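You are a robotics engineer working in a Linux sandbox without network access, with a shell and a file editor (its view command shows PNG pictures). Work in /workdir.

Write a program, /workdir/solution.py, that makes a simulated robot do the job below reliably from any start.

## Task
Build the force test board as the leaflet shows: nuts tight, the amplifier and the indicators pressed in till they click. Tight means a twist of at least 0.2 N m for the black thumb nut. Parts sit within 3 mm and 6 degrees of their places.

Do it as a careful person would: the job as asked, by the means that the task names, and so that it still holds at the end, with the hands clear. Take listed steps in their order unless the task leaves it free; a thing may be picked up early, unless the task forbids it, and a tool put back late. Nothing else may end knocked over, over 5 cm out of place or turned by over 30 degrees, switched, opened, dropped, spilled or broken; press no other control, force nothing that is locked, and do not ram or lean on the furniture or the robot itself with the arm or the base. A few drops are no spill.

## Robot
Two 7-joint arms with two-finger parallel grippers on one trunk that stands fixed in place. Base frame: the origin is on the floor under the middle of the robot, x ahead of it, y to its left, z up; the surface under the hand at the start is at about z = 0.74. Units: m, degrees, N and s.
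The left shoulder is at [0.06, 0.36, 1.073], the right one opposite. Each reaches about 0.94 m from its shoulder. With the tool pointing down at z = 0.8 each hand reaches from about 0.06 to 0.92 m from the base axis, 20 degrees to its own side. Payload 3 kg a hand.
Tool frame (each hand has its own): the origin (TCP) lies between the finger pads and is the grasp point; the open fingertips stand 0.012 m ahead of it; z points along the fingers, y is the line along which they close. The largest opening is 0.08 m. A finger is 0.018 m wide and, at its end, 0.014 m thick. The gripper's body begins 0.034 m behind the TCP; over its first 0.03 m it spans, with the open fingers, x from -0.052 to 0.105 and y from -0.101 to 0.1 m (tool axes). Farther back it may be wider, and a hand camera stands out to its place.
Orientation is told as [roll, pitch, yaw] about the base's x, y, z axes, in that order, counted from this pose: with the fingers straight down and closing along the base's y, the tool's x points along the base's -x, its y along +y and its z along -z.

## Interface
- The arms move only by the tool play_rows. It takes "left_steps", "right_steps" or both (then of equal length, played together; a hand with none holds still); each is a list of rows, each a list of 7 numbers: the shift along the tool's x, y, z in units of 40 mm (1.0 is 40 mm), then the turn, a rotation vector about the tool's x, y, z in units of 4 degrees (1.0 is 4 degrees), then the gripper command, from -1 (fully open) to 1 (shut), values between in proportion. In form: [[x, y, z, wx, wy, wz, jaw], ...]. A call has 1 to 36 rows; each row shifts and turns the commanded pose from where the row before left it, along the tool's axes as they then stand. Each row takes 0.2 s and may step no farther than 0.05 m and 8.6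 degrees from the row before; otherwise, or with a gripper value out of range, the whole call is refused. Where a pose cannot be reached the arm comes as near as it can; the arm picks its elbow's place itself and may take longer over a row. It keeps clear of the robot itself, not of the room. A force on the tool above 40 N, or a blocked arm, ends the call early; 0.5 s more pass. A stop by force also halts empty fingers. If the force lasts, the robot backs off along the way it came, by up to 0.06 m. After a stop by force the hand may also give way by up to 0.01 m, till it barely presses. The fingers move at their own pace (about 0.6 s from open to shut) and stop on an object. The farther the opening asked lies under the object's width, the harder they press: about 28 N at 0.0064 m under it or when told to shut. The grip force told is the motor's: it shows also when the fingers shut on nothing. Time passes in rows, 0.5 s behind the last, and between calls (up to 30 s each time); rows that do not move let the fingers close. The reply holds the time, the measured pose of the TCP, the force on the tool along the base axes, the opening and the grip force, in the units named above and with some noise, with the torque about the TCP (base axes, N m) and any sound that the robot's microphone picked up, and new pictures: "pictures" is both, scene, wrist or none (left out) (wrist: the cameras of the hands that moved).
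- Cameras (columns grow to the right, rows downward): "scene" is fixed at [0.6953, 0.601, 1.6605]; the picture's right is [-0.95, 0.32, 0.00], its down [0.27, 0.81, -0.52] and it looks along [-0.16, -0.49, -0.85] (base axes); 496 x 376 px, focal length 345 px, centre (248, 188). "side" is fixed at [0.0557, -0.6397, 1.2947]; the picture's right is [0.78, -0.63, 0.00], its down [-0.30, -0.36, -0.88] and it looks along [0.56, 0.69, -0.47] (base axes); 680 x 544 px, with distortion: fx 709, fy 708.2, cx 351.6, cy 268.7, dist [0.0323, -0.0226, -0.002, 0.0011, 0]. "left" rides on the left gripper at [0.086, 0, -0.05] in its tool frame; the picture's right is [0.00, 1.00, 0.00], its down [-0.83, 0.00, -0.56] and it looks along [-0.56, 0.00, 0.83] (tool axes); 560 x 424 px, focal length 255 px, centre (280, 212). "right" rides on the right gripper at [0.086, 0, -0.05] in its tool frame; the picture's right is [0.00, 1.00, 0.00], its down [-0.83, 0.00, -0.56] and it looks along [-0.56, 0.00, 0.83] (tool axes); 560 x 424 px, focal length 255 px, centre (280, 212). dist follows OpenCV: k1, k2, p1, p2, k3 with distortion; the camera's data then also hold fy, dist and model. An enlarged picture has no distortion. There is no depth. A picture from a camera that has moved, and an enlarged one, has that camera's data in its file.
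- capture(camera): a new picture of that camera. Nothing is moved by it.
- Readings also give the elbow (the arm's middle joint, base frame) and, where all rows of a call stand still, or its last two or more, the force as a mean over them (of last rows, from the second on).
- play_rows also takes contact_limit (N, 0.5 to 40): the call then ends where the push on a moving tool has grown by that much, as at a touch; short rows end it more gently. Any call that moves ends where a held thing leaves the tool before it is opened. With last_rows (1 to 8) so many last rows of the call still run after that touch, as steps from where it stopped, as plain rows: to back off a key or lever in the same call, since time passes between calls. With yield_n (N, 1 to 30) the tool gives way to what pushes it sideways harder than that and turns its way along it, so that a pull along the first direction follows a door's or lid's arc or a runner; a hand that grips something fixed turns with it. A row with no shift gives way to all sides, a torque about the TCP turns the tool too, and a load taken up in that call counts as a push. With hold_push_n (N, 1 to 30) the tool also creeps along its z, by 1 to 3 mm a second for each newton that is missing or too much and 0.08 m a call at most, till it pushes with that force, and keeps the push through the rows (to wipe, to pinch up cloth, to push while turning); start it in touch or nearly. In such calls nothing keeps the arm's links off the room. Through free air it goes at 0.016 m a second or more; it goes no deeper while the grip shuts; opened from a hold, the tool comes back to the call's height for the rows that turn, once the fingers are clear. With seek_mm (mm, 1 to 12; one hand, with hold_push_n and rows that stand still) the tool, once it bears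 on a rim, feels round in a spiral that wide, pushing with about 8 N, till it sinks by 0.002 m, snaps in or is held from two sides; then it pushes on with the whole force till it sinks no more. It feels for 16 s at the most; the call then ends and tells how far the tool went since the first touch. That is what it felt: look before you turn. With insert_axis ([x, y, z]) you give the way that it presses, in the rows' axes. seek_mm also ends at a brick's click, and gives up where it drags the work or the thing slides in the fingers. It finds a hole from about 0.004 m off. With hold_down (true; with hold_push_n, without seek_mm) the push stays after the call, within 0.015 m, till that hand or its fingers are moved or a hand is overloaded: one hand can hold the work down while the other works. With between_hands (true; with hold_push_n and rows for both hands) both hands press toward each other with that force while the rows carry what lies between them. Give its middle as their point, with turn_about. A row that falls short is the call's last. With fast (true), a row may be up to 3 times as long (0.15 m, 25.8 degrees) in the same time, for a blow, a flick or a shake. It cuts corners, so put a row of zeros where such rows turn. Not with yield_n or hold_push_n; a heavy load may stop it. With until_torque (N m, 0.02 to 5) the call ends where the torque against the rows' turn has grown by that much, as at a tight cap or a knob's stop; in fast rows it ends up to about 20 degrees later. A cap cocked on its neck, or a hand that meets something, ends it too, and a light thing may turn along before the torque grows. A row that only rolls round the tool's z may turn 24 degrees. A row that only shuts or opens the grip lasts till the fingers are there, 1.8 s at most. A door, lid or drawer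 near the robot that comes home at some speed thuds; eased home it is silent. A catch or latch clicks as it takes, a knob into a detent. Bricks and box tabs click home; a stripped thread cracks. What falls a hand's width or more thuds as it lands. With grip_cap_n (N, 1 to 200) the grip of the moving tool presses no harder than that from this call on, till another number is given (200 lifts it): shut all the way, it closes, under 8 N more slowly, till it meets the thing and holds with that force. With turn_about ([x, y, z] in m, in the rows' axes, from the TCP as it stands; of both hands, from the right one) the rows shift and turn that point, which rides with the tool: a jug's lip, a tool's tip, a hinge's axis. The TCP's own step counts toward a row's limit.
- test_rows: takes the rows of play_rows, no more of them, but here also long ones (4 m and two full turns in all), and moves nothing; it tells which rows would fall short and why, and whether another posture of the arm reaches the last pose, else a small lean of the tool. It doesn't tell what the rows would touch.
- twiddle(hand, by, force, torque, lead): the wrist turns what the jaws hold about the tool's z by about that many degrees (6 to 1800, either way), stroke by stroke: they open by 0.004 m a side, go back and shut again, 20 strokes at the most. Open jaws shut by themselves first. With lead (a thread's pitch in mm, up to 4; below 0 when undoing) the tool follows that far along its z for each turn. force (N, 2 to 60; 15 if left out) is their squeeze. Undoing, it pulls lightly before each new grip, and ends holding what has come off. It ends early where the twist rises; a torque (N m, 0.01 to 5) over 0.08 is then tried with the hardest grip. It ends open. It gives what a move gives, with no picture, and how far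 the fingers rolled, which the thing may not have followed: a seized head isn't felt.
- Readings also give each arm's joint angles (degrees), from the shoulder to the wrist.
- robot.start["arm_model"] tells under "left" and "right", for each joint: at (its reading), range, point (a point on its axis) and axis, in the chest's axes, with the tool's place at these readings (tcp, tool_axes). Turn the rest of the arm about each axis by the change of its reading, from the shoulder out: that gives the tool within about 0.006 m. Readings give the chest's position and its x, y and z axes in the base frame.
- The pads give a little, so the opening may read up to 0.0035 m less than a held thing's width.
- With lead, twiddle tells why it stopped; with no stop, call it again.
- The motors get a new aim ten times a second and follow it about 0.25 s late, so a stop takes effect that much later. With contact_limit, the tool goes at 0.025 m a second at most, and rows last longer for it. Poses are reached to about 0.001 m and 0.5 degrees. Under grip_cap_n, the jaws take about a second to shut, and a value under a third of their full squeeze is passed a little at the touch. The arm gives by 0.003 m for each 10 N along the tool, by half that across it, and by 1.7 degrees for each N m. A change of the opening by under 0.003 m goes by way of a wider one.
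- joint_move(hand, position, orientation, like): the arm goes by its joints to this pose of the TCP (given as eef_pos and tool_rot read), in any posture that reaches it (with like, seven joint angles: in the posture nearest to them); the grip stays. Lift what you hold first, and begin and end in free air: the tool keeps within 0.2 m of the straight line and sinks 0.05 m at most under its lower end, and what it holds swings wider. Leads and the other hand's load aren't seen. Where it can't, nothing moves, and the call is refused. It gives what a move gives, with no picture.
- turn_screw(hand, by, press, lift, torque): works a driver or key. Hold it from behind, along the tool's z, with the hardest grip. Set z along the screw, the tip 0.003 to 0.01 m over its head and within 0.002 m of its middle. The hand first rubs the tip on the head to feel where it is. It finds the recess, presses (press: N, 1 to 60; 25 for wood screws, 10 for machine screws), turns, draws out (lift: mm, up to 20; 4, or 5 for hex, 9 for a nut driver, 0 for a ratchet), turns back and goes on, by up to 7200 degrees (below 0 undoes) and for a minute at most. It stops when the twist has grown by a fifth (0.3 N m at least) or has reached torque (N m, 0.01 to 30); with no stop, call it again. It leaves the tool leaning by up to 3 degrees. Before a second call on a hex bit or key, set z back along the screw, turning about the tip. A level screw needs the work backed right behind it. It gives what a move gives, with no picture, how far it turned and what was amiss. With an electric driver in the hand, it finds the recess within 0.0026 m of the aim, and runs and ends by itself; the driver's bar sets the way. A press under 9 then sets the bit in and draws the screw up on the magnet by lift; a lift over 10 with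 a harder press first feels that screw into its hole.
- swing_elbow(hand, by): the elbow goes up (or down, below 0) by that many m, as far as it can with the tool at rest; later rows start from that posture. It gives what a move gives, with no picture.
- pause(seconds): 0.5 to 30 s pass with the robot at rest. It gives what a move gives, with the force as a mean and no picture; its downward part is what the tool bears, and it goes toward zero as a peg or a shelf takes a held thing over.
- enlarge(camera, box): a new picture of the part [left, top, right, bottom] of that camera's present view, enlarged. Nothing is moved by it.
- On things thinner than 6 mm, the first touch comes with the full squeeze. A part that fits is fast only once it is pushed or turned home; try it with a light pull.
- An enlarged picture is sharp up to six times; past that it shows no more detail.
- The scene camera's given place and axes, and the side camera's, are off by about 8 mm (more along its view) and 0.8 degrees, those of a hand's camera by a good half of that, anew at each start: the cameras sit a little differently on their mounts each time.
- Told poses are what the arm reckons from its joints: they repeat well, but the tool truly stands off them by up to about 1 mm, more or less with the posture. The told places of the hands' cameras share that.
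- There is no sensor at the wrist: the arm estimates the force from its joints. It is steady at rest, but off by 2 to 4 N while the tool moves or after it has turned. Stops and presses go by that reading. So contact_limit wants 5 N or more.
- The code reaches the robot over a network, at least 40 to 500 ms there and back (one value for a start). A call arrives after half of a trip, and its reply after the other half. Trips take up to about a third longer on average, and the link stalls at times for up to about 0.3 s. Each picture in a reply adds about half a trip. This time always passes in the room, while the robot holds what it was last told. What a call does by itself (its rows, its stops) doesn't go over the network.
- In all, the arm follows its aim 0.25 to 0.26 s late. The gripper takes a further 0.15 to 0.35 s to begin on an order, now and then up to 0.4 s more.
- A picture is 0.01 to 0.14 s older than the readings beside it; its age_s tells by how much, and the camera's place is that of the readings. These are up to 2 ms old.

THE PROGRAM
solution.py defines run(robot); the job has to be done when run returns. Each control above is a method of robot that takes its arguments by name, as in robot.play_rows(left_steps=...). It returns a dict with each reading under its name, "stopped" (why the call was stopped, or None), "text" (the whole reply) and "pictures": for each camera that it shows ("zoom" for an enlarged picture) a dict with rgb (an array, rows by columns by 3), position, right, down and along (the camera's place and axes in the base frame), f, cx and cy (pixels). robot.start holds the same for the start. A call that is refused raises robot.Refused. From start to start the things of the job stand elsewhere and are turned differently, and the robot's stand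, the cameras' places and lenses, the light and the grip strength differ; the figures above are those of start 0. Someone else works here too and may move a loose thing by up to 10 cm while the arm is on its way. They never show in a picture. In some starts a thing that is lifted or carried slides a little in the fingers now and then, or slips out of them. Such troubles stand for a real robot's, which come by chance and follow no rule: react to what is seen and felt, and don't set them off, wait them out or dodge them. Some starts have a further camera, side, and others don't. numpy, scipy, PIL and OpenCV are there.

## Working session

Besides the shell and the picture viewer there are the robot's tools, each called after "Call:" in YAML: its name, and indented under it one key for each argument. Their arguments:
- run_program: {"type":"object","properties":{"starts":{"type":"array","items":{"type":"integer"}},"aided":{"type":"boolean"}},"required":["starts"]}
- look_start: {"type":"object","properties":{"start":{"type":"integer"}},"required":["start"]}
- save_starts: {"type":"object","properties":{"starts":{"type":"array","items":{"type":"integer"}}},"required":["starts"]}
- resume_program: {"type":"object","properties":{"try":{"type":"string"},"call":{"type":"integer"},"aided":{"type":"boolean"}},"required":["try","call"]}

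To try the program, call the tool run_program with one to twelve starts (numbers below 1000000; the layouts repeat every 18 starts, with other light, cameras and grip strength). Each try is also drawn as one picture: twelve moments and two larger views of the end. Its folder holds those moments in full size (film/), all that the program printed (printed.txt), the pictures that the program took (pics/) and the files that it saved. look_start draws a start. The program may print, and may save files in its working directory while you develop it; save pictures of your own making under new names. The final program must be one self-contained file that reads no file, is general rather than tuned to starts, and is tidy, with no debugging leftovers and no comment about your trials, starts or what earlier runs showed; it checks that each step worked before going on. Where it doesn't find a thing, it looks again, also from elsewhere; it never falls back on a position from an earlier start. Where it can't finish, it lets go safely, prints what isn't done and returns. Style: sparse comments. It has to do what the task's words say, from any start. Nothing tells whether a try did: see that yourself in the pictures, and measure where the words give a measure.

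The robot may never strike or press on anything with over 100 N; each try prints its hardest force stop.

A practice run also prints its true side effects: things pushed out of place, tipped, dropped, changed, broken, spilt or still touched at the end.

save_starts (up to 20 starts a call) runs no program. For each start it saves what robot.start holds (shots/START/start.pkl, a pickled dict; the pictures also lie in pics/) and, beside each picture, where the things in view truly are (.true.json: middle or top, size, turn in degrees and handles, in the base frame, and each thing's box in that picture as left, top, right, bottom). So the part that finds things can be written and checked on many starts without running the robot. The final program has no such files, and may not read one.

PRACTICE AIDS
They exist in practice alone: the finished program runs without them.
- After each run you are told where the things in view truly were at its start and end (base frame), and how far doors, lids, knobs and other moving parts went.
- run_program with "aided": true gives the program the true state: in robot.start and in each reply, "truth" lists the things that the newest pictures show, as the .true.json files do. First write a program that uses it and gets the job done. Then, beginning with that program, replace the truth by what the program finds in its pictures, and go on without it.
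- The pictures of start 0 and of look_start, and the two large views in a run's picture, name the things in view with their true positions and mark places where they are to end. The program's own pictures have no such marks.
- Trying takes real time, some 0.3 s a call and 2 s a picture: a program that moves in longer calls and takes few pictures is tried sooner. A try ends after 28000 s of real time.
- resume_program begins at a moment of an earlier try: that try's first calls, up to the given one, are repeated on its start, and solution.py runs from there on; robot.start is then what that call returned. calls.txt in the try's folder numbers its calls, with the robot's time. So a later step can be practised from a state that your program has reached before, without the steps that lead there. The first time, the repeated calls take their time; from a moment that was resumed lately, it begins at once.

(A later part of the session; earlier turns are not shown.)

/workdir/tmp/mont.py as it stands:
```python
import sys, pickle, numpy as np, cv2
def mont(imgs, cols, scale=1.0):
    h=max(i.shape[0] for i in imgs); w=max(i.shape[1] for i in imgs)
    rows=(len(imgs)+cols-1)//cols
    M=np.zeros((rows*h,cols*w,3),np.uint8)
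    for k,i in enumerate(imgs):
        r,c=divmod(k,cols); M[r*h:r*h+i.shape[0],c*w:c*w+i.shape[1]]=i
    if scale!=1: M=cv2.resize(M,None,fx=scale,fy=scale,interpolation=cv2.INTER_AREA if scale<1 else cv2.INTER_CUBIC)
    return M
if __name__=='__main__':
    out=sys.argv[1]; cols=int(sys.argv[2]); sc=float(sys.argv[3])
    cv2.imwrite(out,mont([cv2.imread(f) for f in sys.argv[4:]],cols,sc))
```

```bash
cd /workdir && sed -n 301,580p src/g_*.py; cat dev/wrap.py
```

```text
        self.carry(move, kind, terrain, target.shifted(0.035 * UP))
        move.arm.move((target @ move.hold).shifted((lift - MM) * UP), contact_limit=6)
        self.let_go(move.arm)
        self.loose.append(Part(kind, squared(kind, targets[index]), 0.9))

    def line_up(self, move, kind, terrain, over):
        """Holds the part at that height over a free seat, by what the camera shows of both."""
        def plan():
            return plan_release(move, terrain, kind, [self.board @ kind.seats[k] for k in seats], kind.entry + 2 * MM)

        arm, seats = move.arm, self.free_seats(kind)
        target, lift, index = plan()
        for _ in range(4):
            self.carry(move, kind, terrain, target.shifted(over * UP))
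            view = arm.zoom([target.p + over * UP, target.p + 0.3 * kind.touch * UP], min(kind.radius, 0.05) + 22 * MM)
            held = held_pose(kind, view, view.tool @ move.hold.inverse())
            if held is None:
                raise Trouble(f"the {kind.name} doesn't show in the hand")
            move = move._replace(hold=held.inverse() @ view.tool)
            if kind is not PANEL:
                self.sight_board(arm, [view], held.map(kind.shape.points))
            target, lift, index = plan()
            tool = target @ move.hold
            if arm.is_near(tool.shifted(over * UP), 1.7):
                return move, tool, min(lift, kind.entry + 2 * MM), seats[index]
        raise Trouble(f"the {kind.name} won't line up")

    def insert(self, move, kind, terrain):
        """Puts the held part on a free seat, and gives that seat."""
        arm, over, snaps = move.arm, kind.touch + 0.02, kind in SNAPPING
        for _ in range(2):
            move, tool, lift, seat = self.line_up(move, kind, terrain, over)
            arm.move(tool.shifted(over * UP))
            if arm.move(tool.shifted((kind.touch + 4 * MM) * UP), contact_limit=8):
                arm.move(tool.shifted((lift - 3 * MM * snaps) * UP), step=2 * MM, contact_limit=6)
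            caught = min(lift, kind.entry) if snaps else max(lift, kind.thread) + 2 * MM
            if arm.holding and not arm.clicked and arm.pose.p[2] - tool.p[2] > caught:
                arm.push(12 if snaps else 8, seek_mm=4)
            if arm.clicked or not arm.holding or arm.pose.p[2] - tool.p[2] < (kind.entry + kind.touch) / 2:
                if snaps:
                    arm.move(arm.pose.shifted(0.5 * MM * UP))  # fingertips that bear on the panel catch as they open
                self.let_go(arm)
                return seat
            arm.move(arm.aim.at_height(tool.p[2] + over), step=0.01)
        raise Trouble(f"the {kind.name} won't go on")

    # -- making a part fast

    def stand_over(self, kind, seat, opening, tried):
        """Brings a hand upright over the seat, turned so that it can work there with that opening; gives its arm."""
        terrain = self.terrain()
        tools = Pose.stack([Pose(seat.p + (kind.top + FINGERTIP + 2 * MM) * UP, tool_axes(yaw))
                            for yaw in range(0, 360, 15)])
        costs = np.minimum(terrain.crowding(tools.shifted(kind.entry * UP), finger_points(opening, opening)), 20)
        costs += sum(5 * (angle_apart(tools.R, R) < 50) for R in tried)
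        rolls = ROLLS if kind is NUT else ROLLS[:1]
        costs = np.array([costs + 0.3 * arm.travel_time(tools) + 2 * arm.parked
                          + 8 * np.max([arm.strain(tools @ roll, terrain) for roll in rolls], 0)
                          for arm in self.arms])
        a, k = np.unravel_index(costs.argmin(), costs.shape)
        self.travel(self.arms[a], tools.take(k).at_height(seat.p[2] + kind.touch + 0.035), terrain)
        return self.arms[a]

    def gauge(self, arm, kind, k):
        """How high over its seat the part sits; None if it doesn't show there."""
        seat = self.board @ kind.seats[k]
        view = arm.zoom([seat.p, seat.p + kind.touch * UP], min(kind.radius, 0.05) + 20 * MM)
        if kind is not PANEL:
            self.sight_board(arm, [view], seat.map(kind.shape.points))
            seat = self.board @ kind.seats[k]
        tries = [seat.shifted(height * UP) for height in np.arange(0, kind.touch + 2 * MM, 1.5 * MM)]
        best = fit(kind.shape, [view], tries, stiffness((0.7, 0.7, 2), (1, 1, 0.3)), reach=2)[0]
        shown = best.score > 0.4 and has_tint(kind, [view], best.pose)
        upside_down = kind is AMPLIFIER and turned_over([view], best.pose)
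        return best.pose.p[2] - seat.p[2] if shown and not upside_down else None

    def press(self, arm, kind, place, opening):
        """Pushes the part home with the fingertips, or rubs it off a ledge of the stud."""
        start = arm.aim
        arm.grip(opening)
        arm.move(Pose(place + (kind.top + FINGERTIP - 2 * MM) * UP, start.R), step=3 * MM, contact_limit=7)
        if kind in SNAPPING:
            for force in (12, 20, 28):
                if not self.clicked:
                    arm.push(force)
        else:
            arm.rub(8, 2.5 * MM)
        arm.move(start, step=0.015)

    def screw(self, arm, seat, height):
        """Turns the nut down from that height, and on till the hardest grip slips on it."""
        start, lowest = arm.aim, Pose(seat.p + 7.7 * MM * UP, arm.aim.R)
        arm.grip(NUT_OPENING)
        arm.move(lowest.at_height(start.p[2]))
        arm.move(lowest.shifted(max(height, 0) * UP), contact_limit=8)
        arm.grip(0)
        held = abs(arm.width + MM - NUT.widths[0] * MM) < 3 * MM
        strokes = max(4 if arm.squeeze > 30 else 8, round(height / SINK_PER_STROKE) + 1)
        heights = np.maximum(height - SINK_PER_STROKE * np.arange(strokes + 1), 0)
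        arm.set_opening(NUT_OPENING)
        turned = held and all(arm.stroke(lowest, *pair) for pair in zip(heights, heights[1:]))
        arm.hold()
        arm.move(arm.aim.at_height(start.p[2]), step=0.015)
        return turned

    def make_fast(self, kind, k):
        """Sees that the part is on its seat and pressed or screwed home."""
        opening = NUT_OPENING if kind is NUT else 12 * MM * kind.flips
        blind, efforts = [], 0
        for _ in range(7):
            arm = self.stand_over(kind, self.board @ kind.seats[k], opening, blind)
            height = self.gauge(arm, kind, k)
            seat = self.board @ kind.seats[k]
            if height is None:
                blind.append(arm.aim.R)
                if len(blind) > 2:
                    break
            elif kind is NUT and height < NUT.entry:
                if efforts and height < 1.2 * MM:
                    return
                efforts = self.screw(arm, seat, height) and height < 1.2 * MM
            elif height < 2 * MM and (kind not in SNAPPING or self.clicked):
                return
            elif height < 2 * MM and efforts > 1:
                print(f"the {kind.name} sits flush after two hard presses, but gave no click")
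                return
            else:
                self.press(arm, kind, seat.p + min(height, kind.touch) * UP, 12 * MM if kind is NUT else opening)
                efforts += kind in SNAPPING
        raise Trouble(f"the {kind.name} isn't home")

    # -- the steps

    def next_part(self, kinds):
        def promise(part):
            lying = part.kind.shape is LAMP_SHAPE and part.pose.axis[2] < 0.7
            strayed = part.score > 0.65 and self.lies_on_board(part)
            return (min(self.trust(part), 0.55) + 0.01 * part.score + 0.3 * strayed + 0.05 * lying
                    - 0.04 * self.visits_to(part))

        wanted = [kind for kind in kinds if self.free_seats(kind)]
        for _ in range(2):
            spare = [kind for kind in tinted_like(wanted[0])
                     if len(self.candidates([kind])) > len(self.free_seats(kind))]
            parts = self.candidates(wanted) or [part for part in self.candidates(spare) if part.score < 0.7]
            if parts:
                return max(parts, key=promise)
            self.look_everywhere()
        raise Trouble(f"no {wanted[0].name} is in sight")

    def plan(self, part):
        """What to move next for this part's sake: itself, or else a thing in its way. Gives that part and the move."""
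        kind, terrain, shaves = part.kind, self.terrain(without=part), 1 + min(self.visits_to(part), 3)
        goals = [(self.board @ kind.seats[k]).shifted(kind.entry * UP) for k in self.free_seats(kind)]
        others = [other for other in self.likely() if other is not part and other.kind is not PANEL]
        in_the_way = [other for other in others if self.free_seats(PANEL) and self.lies_on_board(other)]
        if not in_the_way:
            move, tight = plan_move(self.arms, terrain, self.tray, part, goals), goals[0].p
            if move is None and has_room(self.arms, terrain, kind, goals):
                move, tight = plan_shift(self.arms, terrain, self.tray, part, shaves), part.pose.p
            if move:
                return part, move._replace(targets=None) if move.targets is goals else move
            others.sort(key=lambda other: norm(other.pose.p - tight))
            in_the_way = [other for other in others if norm(other.pose.p - tight) < 0.13]
        for other in in_the_way[:3]:
            other = self.inspect(other)
            move = plan_shift(self.arms, self.terrain(without=other), self.tray, other, shaves)
            if move:
                return other, move
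        raise Trouble(f"no room for the fingers round the {kind.name}")

    def bring(self, part):
        """Carries a part a stage on; gives the seat if that was the last stage."""
        part, move = self.plan(part)
        kind, terrain = part.kind, self.terrain(without=part)
        if kind is PANEL:
            corners = self.board.map(slab(0, 0, 40, 125, 30))
            self.sight_board(move.arm, self.views_of(move.arm, corners, 0.26, 2, 10 * MM))
        self.forget(part)
        self.pick(move, kind, terrain)
        try:
            if move.targets:
                return self.lay_down(move, kind, terrain, move.targets)
            return self.insert(move, kind, terrain)
        except self.faults:
            back = move.source.p - move.arm.pose.p
            self.focus = move.arm.pose.p + min(0.08, norm(back)) * unit(back)
            if move.arm.holding:
                move.arm.balks.append(move.arm.pose)
                self.lay_down(move, kind, terrain, [move.source])
                self.focus = None
            raise

    def advance(self, kinds):
        """Fits one part, or brings it a stage nearer to that."""
        self.focus = None
        part = self.inspect(self.next_part(kinds))
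        kind, seat = part.kind, self.seat_under(part)
        self.visits.append(part.pose.p)
        if kind not in kinds or not self.free_seats(kind):
            return
        self.await_click()
        if seat is None:
            seat = self.bring(part)
        if seat is not None:
            self.forget(part)
            self.secure(kind, seat)

    def await_click(self):
        for arm in self.arms:
            arm.clicked = False

    def secure(self, kind, seat):
        self.focus = self.board.map(kind.seats[seat].p)
        self.make_fast(kind, seat)
        self.fitted.append((kind, seat))
        self.visits = []
        self.loose = [other for other in self.loose if not self.is_built_in(other)]

    def press_again(self):
        """A pop means that some part has left its catch, though it may look seated."""
        print("heard a pop: pressing the parts home again")
        pops, exposed = self.pops, (AMPLIFIER,) if self.free_seats(PANEL) else (GREEN_LAMP, RED_LAMP)
        for kind, seat in [entry for entry in self.fitted if entry[0] in exposed]:
            self.fitted.remove((kind, seat))
            self.await_click()
            self.secure(kind, seat)
        self.pops_seen_to = pops

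    def set_down(self, arm):
        """Lowers what the hand still holds till it bears on something, and lets go."""
        hand = arm.aim.map(np.vstack([finger_points(arm.width, arm.width), BODY_POINTS]))
        arm.move(arm.aim.shifted((3 * MM - self.terrain().above(hand, 2).min()) * UP), contact_limit=6)
        self.focus = arm.pose.p
        self.let_go(arm)

    def complete(self, steps):
        """Does the last of these steps, and any earlier one that has come undone."""
        for _ in range(11 + 6 * sum(len(kind.seats) for kind in steps[-1])):
            pending = [kinds for kinds in steps if any(map(self.free_seats, kinds))]
            try:
                if pending:
                    self.advance(pending[0])
                elif self.pops > self.pops_seen_to:
                    self.press_again()
                else:
                    return
            except self.faults as trouble:
                print("trying again:", trouble)
                with suppress(*self.faults):
                    for arm in filter(lambda arm: arm.holding, self.arms):
                        self.set_down(arm)
                    if self.focus is not None:
                        self.look_round(self.focus)
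        raise Trouble(f"gave up on the {steps[-1][-1].name}")

    def withdraw(self):
        for arm in self.arms if self.room else ():
            with suppress(*self.faults):
                if arm.holding:
                    self.set_down(arm)
                self.park(arm, self.terrain())


def run(robot):
    job = Job(robot)
    try:
        job.survey()
        for last in range(len(STEPS)):
            job.complete(STEPS[:last + 1])
        print("The board is built.")
    except job.faults as trouble:
        missing = [kind.name for kinds in STEPS for kind in kinds for _ in job.free_seats(kind)]
        print(f"Stopped: {trouble}. Not done: {', '.join(missing) or 'a part may be out of its catch'}.")
    job.withdraw()


# ================= DEBUG WRAPPER (development only)
import builtins, pickle, time, traceback, os, resource
_F=open('log.txt','w'); _N=[0]; _T=[0.0]; _D=[0]
def _f(x):
    if isinstance(x,Pose): 
        return '(%s t%.0f h%.0f y%.0f)'%(_f(x.p),angle(x.axis,UP),heading(x.axis),heading(x.R[:,0]))
    if isinstance(x,np.ndarray): return '['+' '.join('%.1f'%v for v in x.ravel()*1e3)+']'
    if isinstance(x,Part): return '%s %s s%.2f'%(x.kind.name,_f(x.pose),x.score)
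    if isinstance(x,Kind): return x.name
    if isinstance(x,Arm): return x.side
    if isinstance(x,(float,np.floating)): return '%.4g'%x
    return str(x)
def dbg(*a): builtins.print('%6.1f'%_T[0],' '*_D[0]+' '.join(_f(x) for x in a),file=_F,flush=True)
def print(*a):
    if not a[0].startswith('trying'): builtins.print(*a)
    dbg('PRINT',*a)
def _rel(J,q): return Pose(q.p-J.tray.p,q.R)
_CAP=1800
class _Stop(Exception): pass
_read=Arm.read
def _read2(self,reply):
    _read(self,reply); _T[0]=reply['time']
    if _T[0]>_CAP: raise _Stop()
    x=[l for l in reply.get('text','').split('\n') if l and not l.startswith(('left_','right_','chest','time','left j','right j','stops so far','hardest press'))] if _T[0]>0 else []
    if x: dbg('   >',self.side[0],_f(self.pose.p),'F',reply[self.side+'_ft_force'],'w%.1f'%(self.width*1e3),' | '.join(l.replace('the force on the tool changed by as much as was asked; the commanded pose now lies on the row\'s line, as far along as the tool got','TOUCH')[:200] for l in x))
Arm.read=_read2
_VIEWS=[]
def _pic(name):
    orig=getattr(Arm,name)
    def f(self,*a,**k):
        v=orig(self,*a,**k); _N[0]+=1; v.n=_N[0]; _VIEWS.append(dict(n=v.n,side=self.side,tcp=v.tool.p,mount=self.mount,cast=self.cast,t=_T[0],width=self.width)); return v
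    setattr(Arm,name,f)
_pic('look'); _pic('zoom')
_FITS=[]; _fit=fit
def fit(shape,views,poses,*a,**k):
    r=_fit(shape,views,poses,*a,**k); _FITS.append((r[0],[getattr(v,'n',0) for v in views],poses[0])); return r
_REC=[]
def _save(J):
    pickle.dump(dict(views=_VIEWS,rec=_REC),open('D.pkl','wb'))
def _keep(tag,kind,i,**k):
    r,ns,first=_FITS[i]; _REC.append(dict(tag=tag,kind=getattr(kind,'name',kind),views=ns,pose=tuple(r.pose),score=r.score,first=tuple(first),t=_T[0],**k))
    return 'pic%s s%.2f d%s %.1fdeg'%(ns,r.score,_f(r.pose.p-first.p),angle_apart(r.pose.R,first.R))
def _wrap(name,before=None,after=None,obj=None):
    obj=obj or Job; orig=getattr(obj,name)
    def f(self,*a,**k):
        if before: before(self,*a,**k)
        n=len(_FITS); r=err=None
        try: r=orig(self,*a,**k); return r
        except Exception as e: err=e; raise
        finally:
            try:
                if after: after(self,n,r,err,*a,**k)
            except Exception: dbg('WRAPERR',traceback.format_exc()[-300:])
    setattr(obj,name,f)
_wrap('true_camera',after=lambda J,n,r,e,arm,p:dbg('cal',arm,arm.mount[:3],np.round(np.degrees(arm.mount[3:]),2).tolist(),np.round(arm.cast,2).tolist(),r,e))
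def _after_survey(J,n,r,e):
    if e: return
    dbg('tray',J.tray,'leaflet',_rel(J,J.leaflet),'cpu',time.process_time())
    pickle.dump(dict(tray=tuple(J.tray),leaflet=tuple(J.leaflet),room=(J.room.corner,np.uint16(J.room.height*1e4)[::1]),loose=[(p.kind.name,tuple(p.pose),p.score) for p in J.loose]),open('W.pkl','wb'))
_wrap('survey',after=_after_survey)
_wrap('take_stock',after=lambda J,n,r,e,v:dbg('stock',[x.n for x in v],'; '.join('%s %d,%d t%.0f %.2f'%(p.kind.name.split()[-1][:3]+p.kind.name[0],*((p.pose.p-J.tray.p)[:2]*1e3),angle(p.pose.axis,UP),p.score) for p in J.loose)))
_rec=recognise; _LAST=[]
def recognise(kind,views,*a):
    r=_rec(kind,views,*a); _LAST.append((r,[v.n for v in views])); return r
def _after_inspect(J,n,r,e,p):
    dbg('INSPECT',p._replace(pose=_rel(J,p.pose)),'->',*[q._replace(pose=_rel(J,q.pose)) for q,_ in _LAST],_LAST and _LAST[0][1],e or '')
    for q,ns in _LAST: _REC.append(dict(tag='inspect',kind=q.kind.name,views=ns,pose=tuple(q.pose),score=q.score,first=tuple(p.pose),t=_T[0]))
_wrap('inspect',before=lambda J,p:_LAST.clear(),after=_after_inspect)
def _before_pick(J,m,kind,T):
    tool=m.source@m.hold; dbg(' plan',m.arm,'w%.0f'%(m.width*1e3),'pitch%.0f'%np.degrees(np.arctan2(m.hold.R[2,0],-m.hold.R[2,2])),'at',m.hold.inverse().p,'tilt%.0f yaw%.0f'%(angle(tool.axis,-UP),lean_and_yaw(tool.R)[1]),'ROUGH'*m.rough,'to',m.targets and _rel(J,m.targets[0]),'strain %.1f crowd %.1f'%(m.arm.strain(tool,T),T.crowding(Pose.stack([tool]),finger_points(m.width,m.width+FINGER_GAP))[0]))
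_wrap('pick',before=_before_pick,after=lambda J,n,r,e,m,kind,T:dbg(' pick',_keep('pre',kind,n) if len(_FITS)>n else '','w%.1f g%.0f'%(m.arm.width*1e3,m.arm.reply[m.arm.side+'_finger_force']),e or ''))
_held=held_pose
def held_pose(kind,view,e):
    n=len(_FITS); r=_held(kind,view,e)
    _REC.append(dict(tag='hand',kind=kind.name,views=[view.n],pose=tuple(r or e),score=_FITS[n][0].score,first=tuple(e),t=_T[0]))
    dbg(' hand pic%d'%view.n,*['s%.2f'%f[0].score for f in _FITS[n:]],r and 'moved %s %.1fdeg'%(_f((r.p-e.p)@view.tool.R),angle_apart(r.R,e.R))); return r
_wrap('sight_board',after=lambda J,n,r,e,*a:dbg(' board',_keep('board','BASE' if J.free_seats(PANEL) else 'panel',n),_rel(J,J.board).p,'%.2f'%heading(J.board.R[:,0])))
def _after_line(J,n,r,e,m,*a):
    if r: dbg(' lined',r[1].p,'tilt%.0f yaw%.0f'%(angle(r[1].axis,-UP),lean_and_yaw(r[1].R)[1]),'lift %.1f'%(r[2]*1e3),'i',r[3])
    else: dbg(' lined',e)
_wrap('line_up',after=_after_line)
_wrap('let_go',before=lambda J,arm:dbg(' let go',arm.pose.p,'w%.1f'%(arm.width*1e3),'click',arm.clicked))
_wrap('gauge',after=lambda J,n,r,e,arm,kind,k:dbg(' gauge',kind,k,_keep('gauge',kind,-1),'h',r and '%.1f'%(r*1e3)))
_wrap('press',before=lambda J,*a:dbg(' press'))
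_wrap('screw',after=lambda J,n,r,e,arm,*a:dbg(' screwed',r,e or '',arm,arm.reply[arm.side+'_joint angles']))
_wrap('unwind',obj=Arm,after=lambda A,n,r,e:dbg(' UNWIND',A,e or '',A.reply[A.side+'_joint angles']))
_wrap('go',after=lambda J,n,r,e,arm,goal,*a,**k:e and dbg(' go FAILED',arm,e,goal,'at',arm.pose,'strain',float(arm.strain(goal,a[0])),[round(float(x),2) for x in arm.posture(goal) if np.ndim(x)==0],arm.reply[arm.side+'_joint angles']))
_wrap('advance',after=lambda J,n,r,e,kinds:(_save(J),_FITS.clear()))
_wrap('make_fast',after=lambda J,n,r,e,kind,k:dbg('DONE' if not e else 'NOT FAST',kind,k,e or ''))
_run=run
def run(robot):
    try: _run(robot)
    except _Stop: builtins.print('TIME CAP')
    except Exception: dbg('CRASH',traceback.format_exc()); builtins.print(traceback.format_exc()[-600:])
    _save(None); dbg('END cpu',time.process_time(),'MB',resource.getrusage(resource.RUSAGE_SELF).ru_maxrss//1024)
```

```bash
cd /workdir && ls runs | tail -15; ls runs/r029_start98 | head; cat dev/show.py; grep -n "" runs/r029_start98/log.txt | sed -n '/red/,$p' | tail -120 | cut -c1-220
```

```text
026_start73
027_start81
028_start88
029_start100
029_start101
029_start102
029_start103
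029_start104
029_start105
029_start106
029_start107
029_start108
029_start97
029_start98
029_start99
"""show.py RUN tag[:kind] ... | picN ...  -> tmp/m.png with the recorded fits drawn"""
import sys; sys.path.insert(0,'/workdir/dev')
from data import *
S=lib(); from S import *
SH={k.name:k.shape for k in (*SMALL_KINDS,PANEL)}; SH['BASE']=BASE_SHAPE
KD={k.name:k for k in (*SMALL_KINDS,PANEL)}
class Run:
    def __init__(s,name):
        s.dir=glob.glob(f'/workdir/runs/{name}' if '_' in str(name) else f'/workdir/runs/*_start{name}'); s.dir=sorted(s.dir)[-1]
        D=pickle.load(open(s.dir+'/D.pkl','rb')); s.views={v['n']:v for v in D['views']}; s.rec=D['rec']
        s.files=[f for f in sorted(glob.glob(s.dir+'/pics/*.png'),key=lambda f:int(os.path.basename(f).split('_')[0])) if '/000_' not in f]; s.start=int(s.dir.split('start')[1])
    def view(s,n,cast=np.ones(3)):
        v=s.views[n]; V=View(loadpic(s.files[n-1]),v['tcp'],v['mount'],v.get('cast',cast)); V.n=n; return V
if __name__=='__main__':
    ims=[]
    for a in sys.argv[1:]:
        if a[0]=='r': R=Run(a[1:]); continue
        if a[0]=='c': cols=int(a[1:]); continue
        raw=a[-1]=='!'; a=a.rstrip('!')
        for n in ([int(a)] if a.isdigit() else [r['views'][0] for r in R.rec if r['tag']==a.split(':')[0] and a.split(':')[-1] in r['kind']+r['tag']]):
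            v=R.view(n); im=np.uint8(255*(v.rgb[:,:,::-1]/255.)**0.8).copy(); txt='%d/%d'%(R.start,n)
            if not raw:
                rs=[r for r in R.rec if n in r['views']]
                for grp in (('inspect',),('pre',),('hand','hand2'),('board',),('gauge',)):
                    g=[r for r in rs if r['tag'] in grp]
                    if g: r=max(g,key=lambda r:r['score']); draw(S,v,SH[r['kind']],Pose(*r['pose']),im); txt+=' %s %.2f'%(r['tag'][:2],r['score'])
            im=cv2.resize(im,(496,376),interpolation=cv2.INTER_AREA); cv2.putText(im,txt,(4,16),0,.55,(0,255,255),2); ims.append(im)
    cols=globals().get('cols',3)
    while len(ims)%cols and len(ims)>cols: ims.append(ims[0]*0)
    cv2.imwrite('/workdir/tmp/m.png',np.vstack([np.hstack(ims[i:i+cols]) for i in range(0,len(ims),cols)]))ls: cannot access 'runs/r029_start98': No such file or directory
grep: runs/r029_start98/log.txt: No such file or directory
```

```bash
cd /workdir && awk '/DONE thumb nut/{c++} c>=2' runs/029_start98/log.txt | cut -c1-240 | head -130
```

```text
 930.7 DONE thumb nut 1 
 941.1 INSPECT red indicator ([99.9 -443.6 -13.3] t90 h117 y-59) s0.89 -> red indicator ([99.5 -442.8 -13.3] t90 h117 y107) s0.93 [127, 128] 
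 941.1  plan right w14 pitch-53 at [-3.0 -0.0 11.3] tilt37 yaw117  to ([-159.6 -120.5 -13.3] t90 h120 y120) strain 0.0 crowd 2.2
 963.3  pick pic[129] s0.80 d[-0.3 -0.3 0.0] 0.3deg w13.0 g34 
 969.9    > r [428.0 -12.1 757.2] F [-1.2, -0.2, 1.3] w13.0 stopped in row 3 (right hand): TOUCH
 969.9  let go [428.0 -12.1 757.2] w13.0 click False
 977.7 INSPECT red indicator ([-159.6 -120.5 -13.3] t90 h120 y-123) s0.90 -> red indicator ([-160.5 -120.6 -13.3] t90 h120 y120) s0.80 [130, 131] 
 977.7  plan right w14 pitch-41 at [-1.2 -0.0 12.9] tilt49 yaw120  to None strain 0.0 crowd 2.0
 990.7  pick pic[132] s0.74 d[0.2 -0.3 -0.0] 0.4deg w12.8 g34 
 995.2  hand pic133 s0.67 moved [-0.3 -0.1 -0.3] 0.4deg
 995.2  board pic[133] s0.90 d[0.8 -0.5 -0.5] 0.1deg [0.3 -0.5 -0.9] -0.52
 995.2  lined [607.3 123.8 816.4] tilt41 yaw119 lift 5.5 i 1
1003.0  let go [607.5 124.0 819.5] w12.8 click False
1008.5  board pic[134] s0.90 d[0.3 0.0 0.0] 0.1deg [0.7 -0.5 -0.9] -0.58
1008.5  gauge red indicator 1 pic[134] s0.71 d[0.2 -0.2 1.4] 0.1deg h 1.4
1008.5  press
1013.1    > r [603.2 131.6 832.0] F [-1.4, -0.1, 1.5] w0.0 heard: snap | stopped in row 8 (right hand): TOUCH
1016.2  board pic[135] s0.85 d[-0.3 0.1 0.1] 0.1deg [0.4 -0.4 -0.8] -0.66
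1016.2  gauge red indicator 1 pic[135] s0.71 d[0.1 0.1 0.0] 0.0deg h 0.0
1016.2 DONE red indicator 1 
1027.2 INSPECT red indicator ([-57.5 -20.9 -3.3] t90 h107 y-82) s0.80 -> red indicator ([-58.9 -12.8 0.6] t29 h147 y-33) s0.53 [136, 137] 
1027.2  plan right w14 pitch10 at [-0.2 -0.0 13.2] tilt21 yaw-4  to None strain 0.0 crowd 0.0
1045.5  pick pic[138] s0.60 d[-0.3 0.7 -0.0] 0.4deg w12.8 g34 
1048.4  hand pic139 s0.34 s0.52 moved [-0.8 -0.3 3.7] 0.1deg
1048.4  board pic[139] s0.93 d[0.3 -0.2 0.2] 0.0deg [0.7 -0.7 -0.6] -0.70
1048.4  lined [604.5 77.6 824.9] tilt10 yaw-16 lift 0.5 i 2
1054.2    > r [605.0 77.7 830.3] F [0.5, 0.7, 2.1] w12.8 stopped in row 6 (right hand): TOUCH
1059.2    > r [608.2 75.3 822.0] F [-1.0, 0.8, 1.0] w12.6 the right tool went since the first touch: [0.0025, -0.0019, -0.0074] | stopped in row 4 (right hand): it sank and bears again, or is held from two sides; the commanded pose is now t
1060.7  let go [608.0 75.6 822.1] w12.6 click False
1065.6  board pic[140] s0.90 d[0.0 -0.0 0.1] 0.0deg [0.7 -0.7 -0.4] -0.69
1065.6  gauge red indicator 2 pic[140] s0.67 d[-0.2 -0.5 2.5] 0.1deg h 2.5
1065.6  press
1078.3  board pic[141] s0.90 d[0.0 -0.0 0.0] 0.0deg [0.8 -0.7 -0.4] -0.70
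1078.3  gauge red indicator 2 pic[141] s0.65 d[-0.3 -0.6 2.5] 0.1deg h 2.5
1078.3  press
1090.7  board pic[142] s0.90 d[-0.0 -0.2 -0.0] 0.0deg [0.7 -0.9 -0.4] -0.68
1090.7  gauge red indicator 2 pic[142] s0.68 d[-0.2 -0.7 2.4] 0.0deg h 2.4
1090.7  press
1103.0  board pic[143] s0.90 d[0.1 0.0 0.0] 0.0deg [0.8 -0.9 -0.4] -0.69
1103.0  gauge red indicator 2 pic[143] s0.66 d[-0.1 -0.4 1.2] 0.0deg h 1.2
1103.0 PRINT the red indicator sits flush after two hard presses, but gave no click
1103.0 DONE red indicator 2 
1108.9 INSPECT green indicator ([43.9 -438.4 -9.2] t0 h-173 y4) s0.87 -> amplifier ([41.7 -434.2 -1.1] t30 h-73 y5) s0.00 green indicator ([43.6 -438.2 -9.2] t0 h-155 y4) s0.89 [144, 145] 
1108.9  plan right w14 pitch37 at [-4.8 -0.0 10.0] tilt37 yaw34  to None strain 0.0 crowd 1.2
1121.2  pick pic[146] s0.76 d[-0.6 -0.4 0.0] 0.0deg w12.6 g34 
1127.0  hand pic147 s0.73 moved [-0.2 -0.1 0.1] 0.1deg
1127.0  board pic[147] s0.78 d[-0.1 0.4 0.0] 0.0deg [0.7 -0.5 -0.4] -0.71
1127.0  lined [578.9 103.2 819.2] tilt37 yaw-91 lift 4.5 i 0
1134.7  let go [578.8 102.9 822.2] w12.6 click False
1141.0  board pic[148] s0.87 d[0.0 0.1 0.1] 0.0deg [0.7 -0.5 -0.4] -0.65
1141.0  gauge green indicator 0 pic[148] s0.63 d[0.0 0.0 1.5] 0.1deg h 1.5
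1141.0  press
1145.6    > r [579.0 105.5 832.7] F [0.6, 0.1, 3.5] w0.0 heard: snap
1148.8  board pic[149] s0.88 d[-0.3 -0.1 -0.0] 0.0deg [0.4 -0.6 -0.4] -0.62
1148.8  gauge green indicator 0 pic[149] s0.67 d[-0.1 0.2 0.5] 0.1deg h 0.5
1148.8 DONE green indicator 0 
1153.9 INSPECT red indicator ([48.0 -192.9 0.8] t0 h-149 y21) s0.84 -> red indicator ([47.7 -193.2 0.8] t0 h77 y-117) s0.95 [150, 151] 
1153.9  plan right w14 pitch0 at [-0.0 -0.0 7.2] tilt0 yaw-27  to None strain 0.0 crowd 0.0
1165.8  pick pic[152] s0.79 d[-0.5 0.2 -0.0] 0.0deg w13.0 g34 
1170.7  hand pic153 s0.68 moved [-0.1 -0.0 0.0] 0.3deg
1170.7  board pic[153] s0.80 d[0.2 -0.2 0.2] 0.0deg [0.6 -0.8 -0.2] -0.67
1170.7  lined [578.1 50.9 815.7] tilt0 yaw74 lift 3.5 i 3
1178.5  let go [577.8 51.2 817.4] w13.0 click False
1183.3  board pic[154] s0.67 d[0.0 -0.0 0.1] 0.0deg [0.6 -0.8 -0.1] -0.66
1183.3  gauge red indicator 3 pic[154] s0.74 d[-0.1 0.2 1.6] 0.1deg h 1.6
1183.3  press
1187.8    > r [578.3 51.0 832.6] F [1.2, -0.5, 0.3] w0.0 heard: snap | stopped in row 9 (right hand): TOUCH
1190.9  board pic[155] s0.74 d[0.1 -0.0 0.0] 0.0deg [0.7 -0.8 -0.1] -0.65
1190.9  gauge red indicator 3 pic[155] s0.65 d[0.1 0.1 -0.0] 0.0deg h -0.0
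1190.9 DONE red indicator 3 
1197.4 INSPECT red indicator ([-51.3 -385.4 0.8] t0 h145 y-40) s0.78 -> red indicator ([-51.4 -385.3 0.8] t0 h62 y-133) s0.89 [156, 157] 
1197.4  plan right w14 pitch10 at [-0.2 -0.0 8.7] tilt10 yaw47  to None strain 0.1 crowd 0.0
1209.5  pick pic[158] s0.91 d[-0.4 -0.5 0.0] 0.0deg w13.0 g34 
1213.8  hand pic159 s0.69 moved [-0.1 -0.1 0.8] 0.2deg
1213.8  board pic[159] s0.90 d[-0.2 0.1 0.0] 0.0deg [0.5 -0.7 -0.1] -0.64
1213.8  lined [578.9 160.2 818.0] tilt10 yaw104 lift 2.5 i 0
1220.3    > r [579.6 160.4 819.1] F [0.4, 1.0, 1.9] w13.0 stopped in row 9 (right hand): TOUCH
1221.8  let go [579.6 160.4 819.2] w13.0 click False
1227.0  board pic[160] s0.82 d[0.1 -0.1 0.0] 0.0deg [0.5 -0.8 -0.1] -0.64
1227.0  gauge red indicator 0 pic[160] s0.79 d[0.5 0.1 1.5] 0.2deg h 1.5
1227.0  press
1231.7    > r [579.6 158.7 832.6] F [-1.9, -0.2, 4.1] w0.0 heard: snap
1234.7  board pic[161] s0.80 d[0.2 0.1 0.1] 0.1deg [0.7 -0.7 0.0] -0.70
1234.7  gauge red indicator 0 pic[161] s0.79 d[0.3 -0.2 0.2] 0.1deg h 0.2
1234.7 DONE red indicator 0 
1234.7 PRINT The board is built.
1239.8 END cpu 133.5 MB 279
```

```bash
cd /workdir && python3 dev/show.py r029_start98 136 137 138 139 140! 143! ; echo ok
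```

```text
ok
```

View /workdir/tmp/m.png

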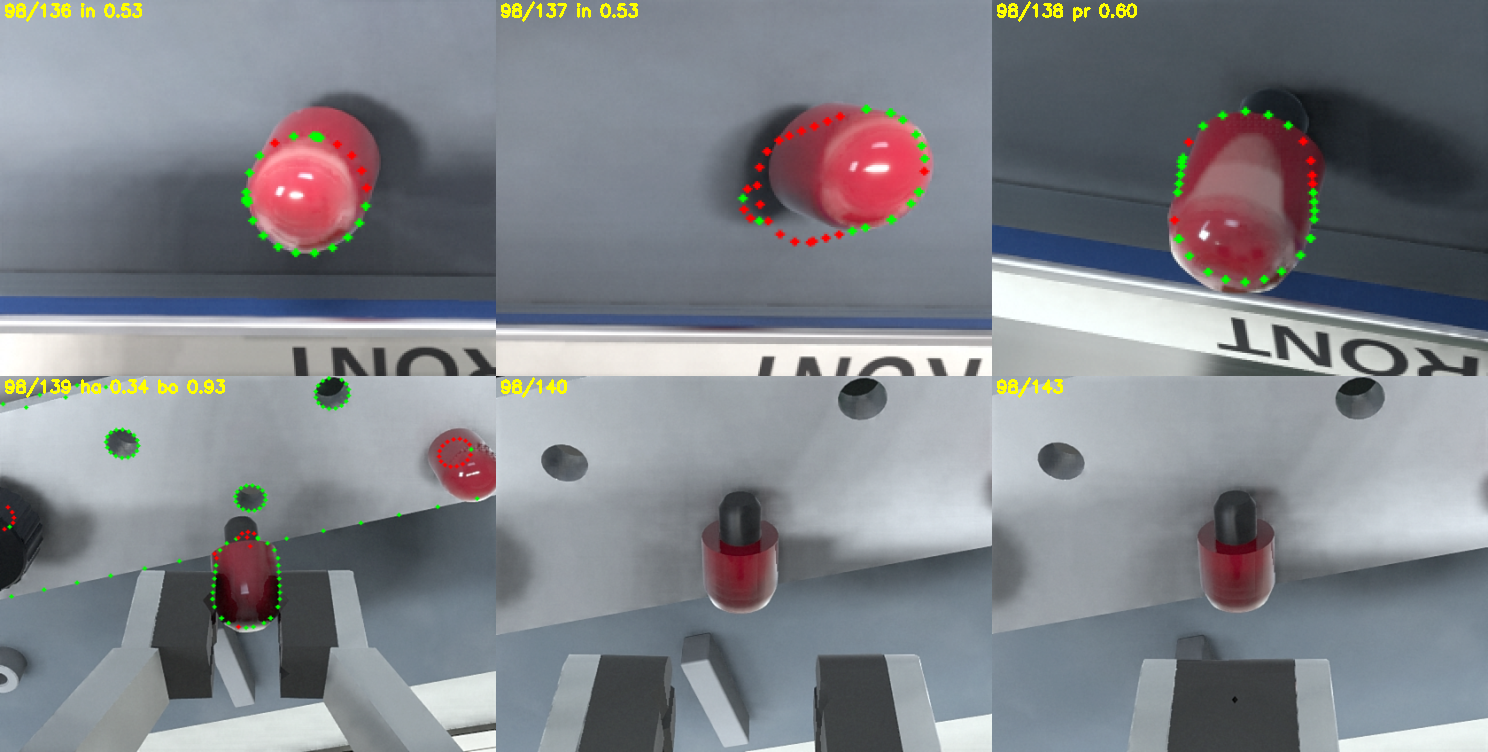

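```bash
cd /workdir && cat dev/data.py | head -70; ls dev tmp | head -120; cat tmp/t73.py
```

```text
import sys,glob,json,pickle,os; sys.path.insert(0,'/workdir/src'); sys.path.insert(0,'/workdir/tmp')
import numpy as np, cv2
from mont import mont
def loadpic(path):
    path=path.replace('.png','')
    j=json.load(open(path+'.json')); j['rgb']=cv2.imread(path+'.png')[:,:,::-1].copy(); return j
def loadrun(r):
    D=pickle.load(open(r+'/D.pkl','rb')); fs=[f for f in sorted(glob.glob(r+'/pics/*.png')) if '/000_' not in f]
    assert len(fs)==len(D),(len(fs),len(D))
    for d,f in zip(D,fs): d['pic']=loadpic(f); d['file']=f; d.setdefault('side','')
    return D
def lib():
    import types
    m=types.ModuleType('S'); src=''.join(open(f).read() for f in sorted(glob.glob('/workdir/src/[a-z]_*.py')))
    open('/workdir/tmp/S.py','w').write(src); import importlib; return importlib.import_module('S')
def true(s): return json.load(open(f'/workdir/shots/{s%18}/pics/000_scene.true.json'))['things']
def trueB(s): return np.array([o for o in true(s) if o['name']=='force board base'][0]['centre'])
def draw(S,view,shape,pose,im=None,edges=False):
    if im is None:
        im=view.rgb[:,:,::-1].copy()
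        if edges:
            im=np.uint8(255*(im/255.)**0.6)
            for (x,y),s in zip(view.edges.pixels,view.edges.strength): im[int(round(y))%im.shape[0],int(round(x))%im.shape[1]]=(255*s,255*s,0)
    m=S.matches(shape,view,pose.p[None],pose.R[None]); px=view.project(pose.map(shape.points[m.piece]))
    for p,g in zip(px,m.gap): cv2.circle(im,tuple(np.int32(p*16)),30,(0,255,0) if g<0.0005 else (0,0,255),-1,cv2.LINE_AA,4)
    return im

def mounts(r):
    out={}
    for side,l in zip(('left','right'),[l for l in open(r+'/log.txt') if l.startswith('CAL')]): out[side]=np.array(json.loads(l[4:l.index(']')+1]))
    return out
R10=sorted(glob.glob('/workdir/runs/010_start*'))

def mk(S,d,m=np.zeros(6)): return S.View(d['pic'],d['pose'][0],m)
dev:
data.py
drop.py
ex1.py
ex10.py
ex11.py
ex2.py
ex3.py
ex4.py
ex5.py
ex6.py
ex7.py
ex8.py
ex9.py
exlib.py
log.py
only2.py
only3.py
only4.py
only5.py
pic.py
show.py
sub.py
t_black.py
t_board.py
t_cal.py
t_cast.py
t_col.py
t_dim.py
t_false.py
t_fing.py
t_foot.py
t_hand.py
t_leaf.py
t_nap.py
t_ortho.py
t_part.py
t_pins.py
t_plan.py
t_stock.py
t_sur.py
t_wrist.py
wrap.py

tmp:
S.py
__pycache__
a.txt
b.txt
before.py
d1.py
e1.py
e2.py
e3.py
e4.py
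e5.py
e6.py
e7.py
final.py
k.py
m.png
m2.png
mem.txt
mont.py
mounts.pkl
p1.txt
p2.txt
t.py
t73.py
t73b.py
t73c.py
t75.py
t75b.py
t81.py
t_up.py
import sys,types,time; sys.path.insert(0,'/workdir/dev')
from show import *
np.set_printoptions(precision=1,suppress=True,linewidth=250)
R=Run('025_start73'); W=pickle.load(open(R.dir+'/W.pkl','rb')); tray=Pose(*W['tray'])
room=Terrain(W['room'][0],np.float32(W['room'][1])/1e4).plus([tray.map(x) for x in BASE_SOLIDS])
rb=types.SimpleNamespace(start=pickle.load(open('/workdir/shots/1/start.pkl','rb'))); arms=[Arm(rb,'left'),Arm(rb,'right')]
xs=np.arange(-100,141,10); print('    ',' '.join('%3d'%x for x in xs))
for y in range(-400,-600,-10):
    print(y,' '.join('%3d'%v for v in -room.above(tray.map(np.array([(x,y,-20) for x in xs])*MM))/MM))
r=[r for r in R.rec if r['tag']=='inspect' and r['kind']=='amplifier'][-1]; part=Part(AMPLIFIER,Pose(*r['pose']),1)
print((part.pose.map(slab(0,0,15,25,12))-tray.p)*1e3)
for o in true(73):
    if 'napk' in o['name'].lower() or 'fold' in o['name'].lower(): print(o['name'],(np.array(o['centre'])-trueB(73))*1e3,o.get('size'),o.get('yaw'))
```

```bash
cd /workdir && grep -E "tray|stock|INSPECT|PRINT|DONE|plan|pick" runs/029_start104/log.txt | awk '/DONE panel/{c++} c>=1 || NR<4' | cut -c1-330 | head -60; cat runs/029_start104/printed.txt | tail -5
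```

```text
  85.9 stock [7, 8, 9, 10, 11, 12, 19, 20, 21, 22, 23, 24] indr 48,-357 t0 0.81; indr 73,-60 t0 0.74; indr 191,-344 t19 0.70; indr 156,-369 t0 0.64; indg 51,-438 t0 0.85; ampa -92,-403 t22 0.72; spab 29,367 t0 0.78; spab 190,328 t13 0.38; cell -59,342 t0 0.71; cell -104,168 t0 0.65; damr 30,280 t0 0.68; damr -127,-121 t0 0.66; n
  85.9 tray ([639.6 103.4 760.5] t0 h175 y0) leaflet ([205.8 27.8 -20.2] t0 h65 y1) cpu 30.74
 119.8 INSPECT amplifier ([-92.6 -403.8 -7.4] t22 h-139 y43) s0.72 -> amplifier ([-91.8 -402.0 -8.6] t29 h-137 y43) s0.78 green indicator ([-89.1 -393.6 -10.2] t90 h132 y-57) s0.24 [25, 26] 
 435.8 DONE panel 0 
 440.5 INSPECT thumb nut ([-101.0 17.2 -13.4] t0 h-110 y41) s0.63 -> rubber damper ([-107.3 13.4 -15.5] t90 h-145 y-144) s0.16 thumb nut ([-101.4 18.9 -13.4] t0 h133 y-81) s0.68 [70, 71] 
 440.5  plan left w27 pitch0 at [-4.0 -0.0 8.0] tilt0 yaw-6  to None strain 0.6 crowd 0.2
 455.2  pick pic[72] s0.74 d[-0.5 -0.1 -0.0] 0.0deg w26.2 g43 
 576.5 DONE thumb nut 1 
 587.3 INSPECT thumb nut ([-0.1 -440.9 -12.6] t18 h-163 y17) s0.57 -> rubber damper ([0.9 -449.6 -14.8] t90 h74 y-106) s0.18 thumb nut ([-1.1 -440.0 -13.4] t0 h-103 y169) s0.67 [77, 78] 
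 587.3  plan right w27 pitch41 at [-5.3 -0.0 10.5] tilt41 yaw109  to None strain 0.1 crowd 1.7
 592.9  pick pic[79] s0.00 d[-3.1 -0.0 0.0] 0.0deg w35.9 g0 the thumb nut has moved
 592.9 PRINT trying again: the thumb nut has moved
 604.2 stock [80, 81, 82] indr 156,-368 t0 0.84; indr 48,-357 t0 0.81; indr 190,-342 t17 0.80; indr 73,-60 t0 0.74; indr 73,-42 t0 0.60; indg 51,-438 t0 0.85; damr -88,-343 t90 0.47; damr 94,-98 t63 0.43; nutt -12,-215 t59 0.37; nutt -78,373 t88 0.37; nutt -87,116 t90 0.32; nutt -12,-534 t121 0.29; nutt -41,-524 t0 0.29; damr -8
 626.5 INSPECT thumb nut ([-12.3 -215.9 -3.8] t59 h90 y-90) s0.37 -> rubber damper ([-2.4 -215.5 -7.2] t90 h-89 y90) s0.00 thumb nut ([-13.0 -213.1 0.6] t79 h-90 y90) s0.00 [83, 84, 85] the thumb nut isn't where it was seen
 626.5 PRINT trying again: the thumb nut isn't where it was seen
 639.5 INSPECT thumb nut ([-78.4 373.1 -2.3] t88 h179 y-1) s0.37 -> rubber damper ([-74.6 368.9 -6.7] t83 h-180 y0) s0.23 thumb nut ([-84.1 371.5 3.5] t90 h179 y-1) s0.31 [86, 87, 88] the thumb nut isn't where it was seen
 639.5 PRINT trying again: the thumb nut isn't where it was seen
 648.8 INSPECT thumb nut ([-87.3 116.4 3.4] t90 h-180 y0) s0.32 -> rubber damper ([-82.7 106.5 2.0] t61 h-180 y0) s0.23 thumb nut ([-91.5 119.2 3.4] t90 h1 y2) s0.00 [89, 90, 91] the thumb nut isn't where it was seen
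 648.8 PRINT trying again: the thumb nut isn't where it was seen
 648.8 INSPECT thumb nut ([-12.7 -534.8 -5.5] t121 h176 y176) s0.29 -> [] no place to look from
 648.8 PRINT trying again: no place to look from
 648.8 INSPECT thumb nut ([-41.9 -524.2 -13.4] t0 h-65 y111) s0.29 -> [] no place to look from
 648.8 PRINT trying again: no place to look from
 663.0 stock [92, 93, 94] indr 210,-349 t62 0.90; indr 156,-368 t0 0.84; indr 48,-357 t0 0.81; indr 190,-342 t17 0.80; indr 64,-362 t50 0.80; indr 178,-376 t18 0.74; indr 73,-60 t0 0.74; indr 73,-42 t0 0.60; indg 51,-438 t0 0.85; indg 65,-448 t50 0.72; indg -32,-36 t58 0.55; cell -45,-31 t40 0.38; nutt -36,-531 t0 0.56; nutt -33
 677.8 INSPECT thumb nut ([-33.1 -21.2 12.8] t145 h178 y178) s0.51 -> rubber damper ([-39.4 -12.2 10.2] t60 h-1 y179) s0.37 thumb nut ([-38.5 -15.8 12.1] t117 h179 y179) s0.30 [95, 96] the thumb nut isn't where it was seen
 677.8 PRINT trying again: the thumb nut isn't where it was seen
 688.4 stock [97, 98, 99] indr 210,-349 t62 0.90; indr 156,-368 t0 0.84; indr 48,-357 t0 0.81; indr 190,-342 t17 0.80; indr 64,-362 t50 0.80; indr 178,-376 t18 0.74; indr 73,-60 t0 0.74; indr 73,-42 t0 0.60; indg 51,-438 t0 0.85; indg 65,-448 t50 0.72; indg -32,-36 t58 0.55; cell -45,-31 t40 0.38; nutt -36,-531 t0 0.56; damr -88
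 688.4 INSPECT thumb nut ([-36.6 -531.3 -17.9] t0 h130 y-27) s0.56 -> [] no place to look from
 688.4 PRINT trying again: no place to look from
 711.3 INSPECT thumb nut ([104.8 -216.1 -8.4] t180 h161 y34) s0.30 -> rubber damper ([104.4 -212.6 -6.7] t48 h-74 y106) s0.03 thumb nut ([104.8 -218.0 -8.2] t180 h35 y58) s0.23 [100, 101, 102] the thumb nut isn't where it was seen
 711.3 PRINT trying again: the thumb nut isn't where it was seen
 719.1 INSPECT thumb nut ([-11.4 -128.2 15.4] t90 h91 y-90) s0.29 -> rubber damper ([-22.0 -135.0 15.6] t68 h90 y-90) s0.34 thumb nut ([-8.6 -134.3 12.4] t61 h91 y-89) s0.25 [103, 104, 105] the thumb nut isn't where it was seen
 719.1 PRINT trying again: the thumb nut isn't where it was seen
 733.1 INSPECT thumb nut ([94.0 91.8 -3.2] t117 h-180 y-180) s0.28 -> rubber damper ([107.1 89.5 -0.4] t54 h-93 y87) s0.00 thumb nut ([104.7 88.5 -5.8] t55 h-90 y90) s0.00 [106, 107, 108] the thumb nut isn't where it was seen
 733.1 PRINT trying again: the thumb nut isn't where it was seen
 741.6 INSPECT thumb nut ([-95.3 -125.0 -8.4] t124 h-179 y-179) s0.26 -> rubber damper ([-91.9 -116.3 -6.9] t100 h-180 y-180) s0.11 thumb nut ([-91.1 -115.4 0.4] t56 h1 y-179) s0.23 [109, 110, 111] the thumb nut isn't where it was seen
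 741.6 PRINT trying again: the thumb nut isn't where it was seen
 756.5 INSPECT rubber damper ([-88.7 -343.6 -2.8] t90 h-1 y-1) s0.47 -> rubber damper ([-78.4 -344.4 5.5] t55 h180 y-0) s0.24 thumb nut ([-90.1 -344.1 3.4] t90 h-0 y-180) s0.17 [112, 113, 114] the rubber damper isn't where it was seen
 756.5 PRINT trying again: the rubber damper isn't where it was seen
 764.7 INSPECT rubber damper ([94.1 -99.0 3.5] t63 h0 y-180) s0.43 -> rubber damper ([98.6 -89.6 3.9] t68 h-167 y13) s-0.00 thumb nut ([101.2 -91.7 4.5] t59 h91 y-89) s0.00 [115, 116, 117] the rubber damper isn't where it was seen
 764.7 PRINT trying again: the rubber damper isn't where it was seen
 773.3 INSPECT rubber damper ([-40.3 -111.4 12.4] t33 h29 y-151) s0.32 -> rubber damper ([-34.2 -110.6 8.3] t90 h179 y-2) s0.00 thumb nut ([-36.4 -103.1 7.8] t90 h-0 y-0) s0.00 [118, 119, 120] the rubber damper isn't where it was seen
 773.3 PRINT trying again: the rubber damper isn't where it was seen
 786.6 INSPECT rubber damper ([-37.0 -2.3 14.5] t90 h178 y178) s0.29 -> rubber damper ([-42.7 -7.8 15.0] t54 h-0 y180) s0.32 thumb nut ([-37.6 -0.5 11.8] t125 h178 y178) s0.36 [121, 122, 123] the rubber damper isn't where it was seen
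 786.6 PRINT trying again: the rubber damper isn't where it was seen
 800.7 INSPECT rubber damper ([-89.1 -377.1 -1.3] t90 h0 y0) s0.29 -> rubber damper ([-85.7 -371.4 -4.1] t63 h-180 y0) s0.19 thumb nut ([-85.3 -366.7 3.1] t115 h-179 y-179) s0.19 [124, 125, 126] the rubber damper isn't where it was seen
 800.7 PRINT trying again: the rubber damper isn't where it was seen
 841.5 stock [127, 128, 129, 130, 131, 132, 133, 134, 135, 136, 137, 138] indr 210,-349 t62 0.90; indr 156,-368 t0 0.84; indr 48,-357 t0 0.81; indr 190,-342 t17 0.80; indr 64,-362 t50 0.80; indr 73,-59 t0 0.75; indr 178,-376 t18 0.74; indr 73,-42 t0 0.60; indr 38,-89 t114 0.29; indg 51,-438 t0 0.85; indg 65,-448 t50 0.72; indg -
 841.5 INSPECT thumb nut ([-36.6 -531.3 -17.9] t0 h130 y-27) s0.56 -> [] no place to look from
 841.5 PRINT trying again: no place to look from
 879.6 INSPECT thumb nut ([-27.9 -79.1 18.7] t69 h1 y-179) s0.37 -> rubber damper ([-37.7 -77.8 20.6] t90 h-1 y177) s0.37 thumb nut ([-35.9 -88.3 15.4] t90 h-179 y171) s0.34 [139, 140, 141] the thumb nut isn't where it was seen
 879.6 PRINT trying again: the thumb nut isn't where it was seen
 879.6 INSPECT thumb nut ([-36.6 -531.3 -17.9] t0 h130 y-27) s0.56 -> [] no place to look from
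 879.6 PRINT trying again: no place to look from
 879.6 INSPECT thumb nut ([-12.7 -534.8 -5.5] t121 h176 y176) s0.29 -> [] no place to look from
 879.6 PRINT trying again: no place to look from
 885.2 INSPECT rubber damper ([-29.8 12.4 28.1] t71 h-0 y180) s0.58 -> rubber damper ([-31.6 15.6 30.8] t62 h0 y-180) s0.32 thumb nut ([-32.6 10.4 36.5] t118 h-179 y-179) s0.34 [142, 143] the rubber damper isn't where it was seen
 885.2 PRINT trying again: the rubber damper isn't where it was seen
 893.1 stock [144, 145, 146] indr 210,-349 t62 0.90; indr 156,-368 t0 0.84; indr 48,-357 t0 0.81; indr 190,-342 t17 0.80; indr 64,-362 t50 0.80; indr 73,-59 t0 0.75; indr 178,-376 t18 0.74; indr 199,-360 t90 0.60; indr 73,-42 t0 0.60; indr 34,-61 t154 0.31; indr 38,-89 t114 0.29; indg 51,-438 t0 0.85; indg 65,-448 t50 0.72; indg
 893.1 PRINT Stopped: gave up on the thumb nut. Not done: thumb nut, green indicator, red indicator, red indicator, red indicator, red indicator.
Stopped: gave up on the thumb nut. Not done: thumb nut, green indicator, red indicator, red indicator, red indicator, red indicator.
```

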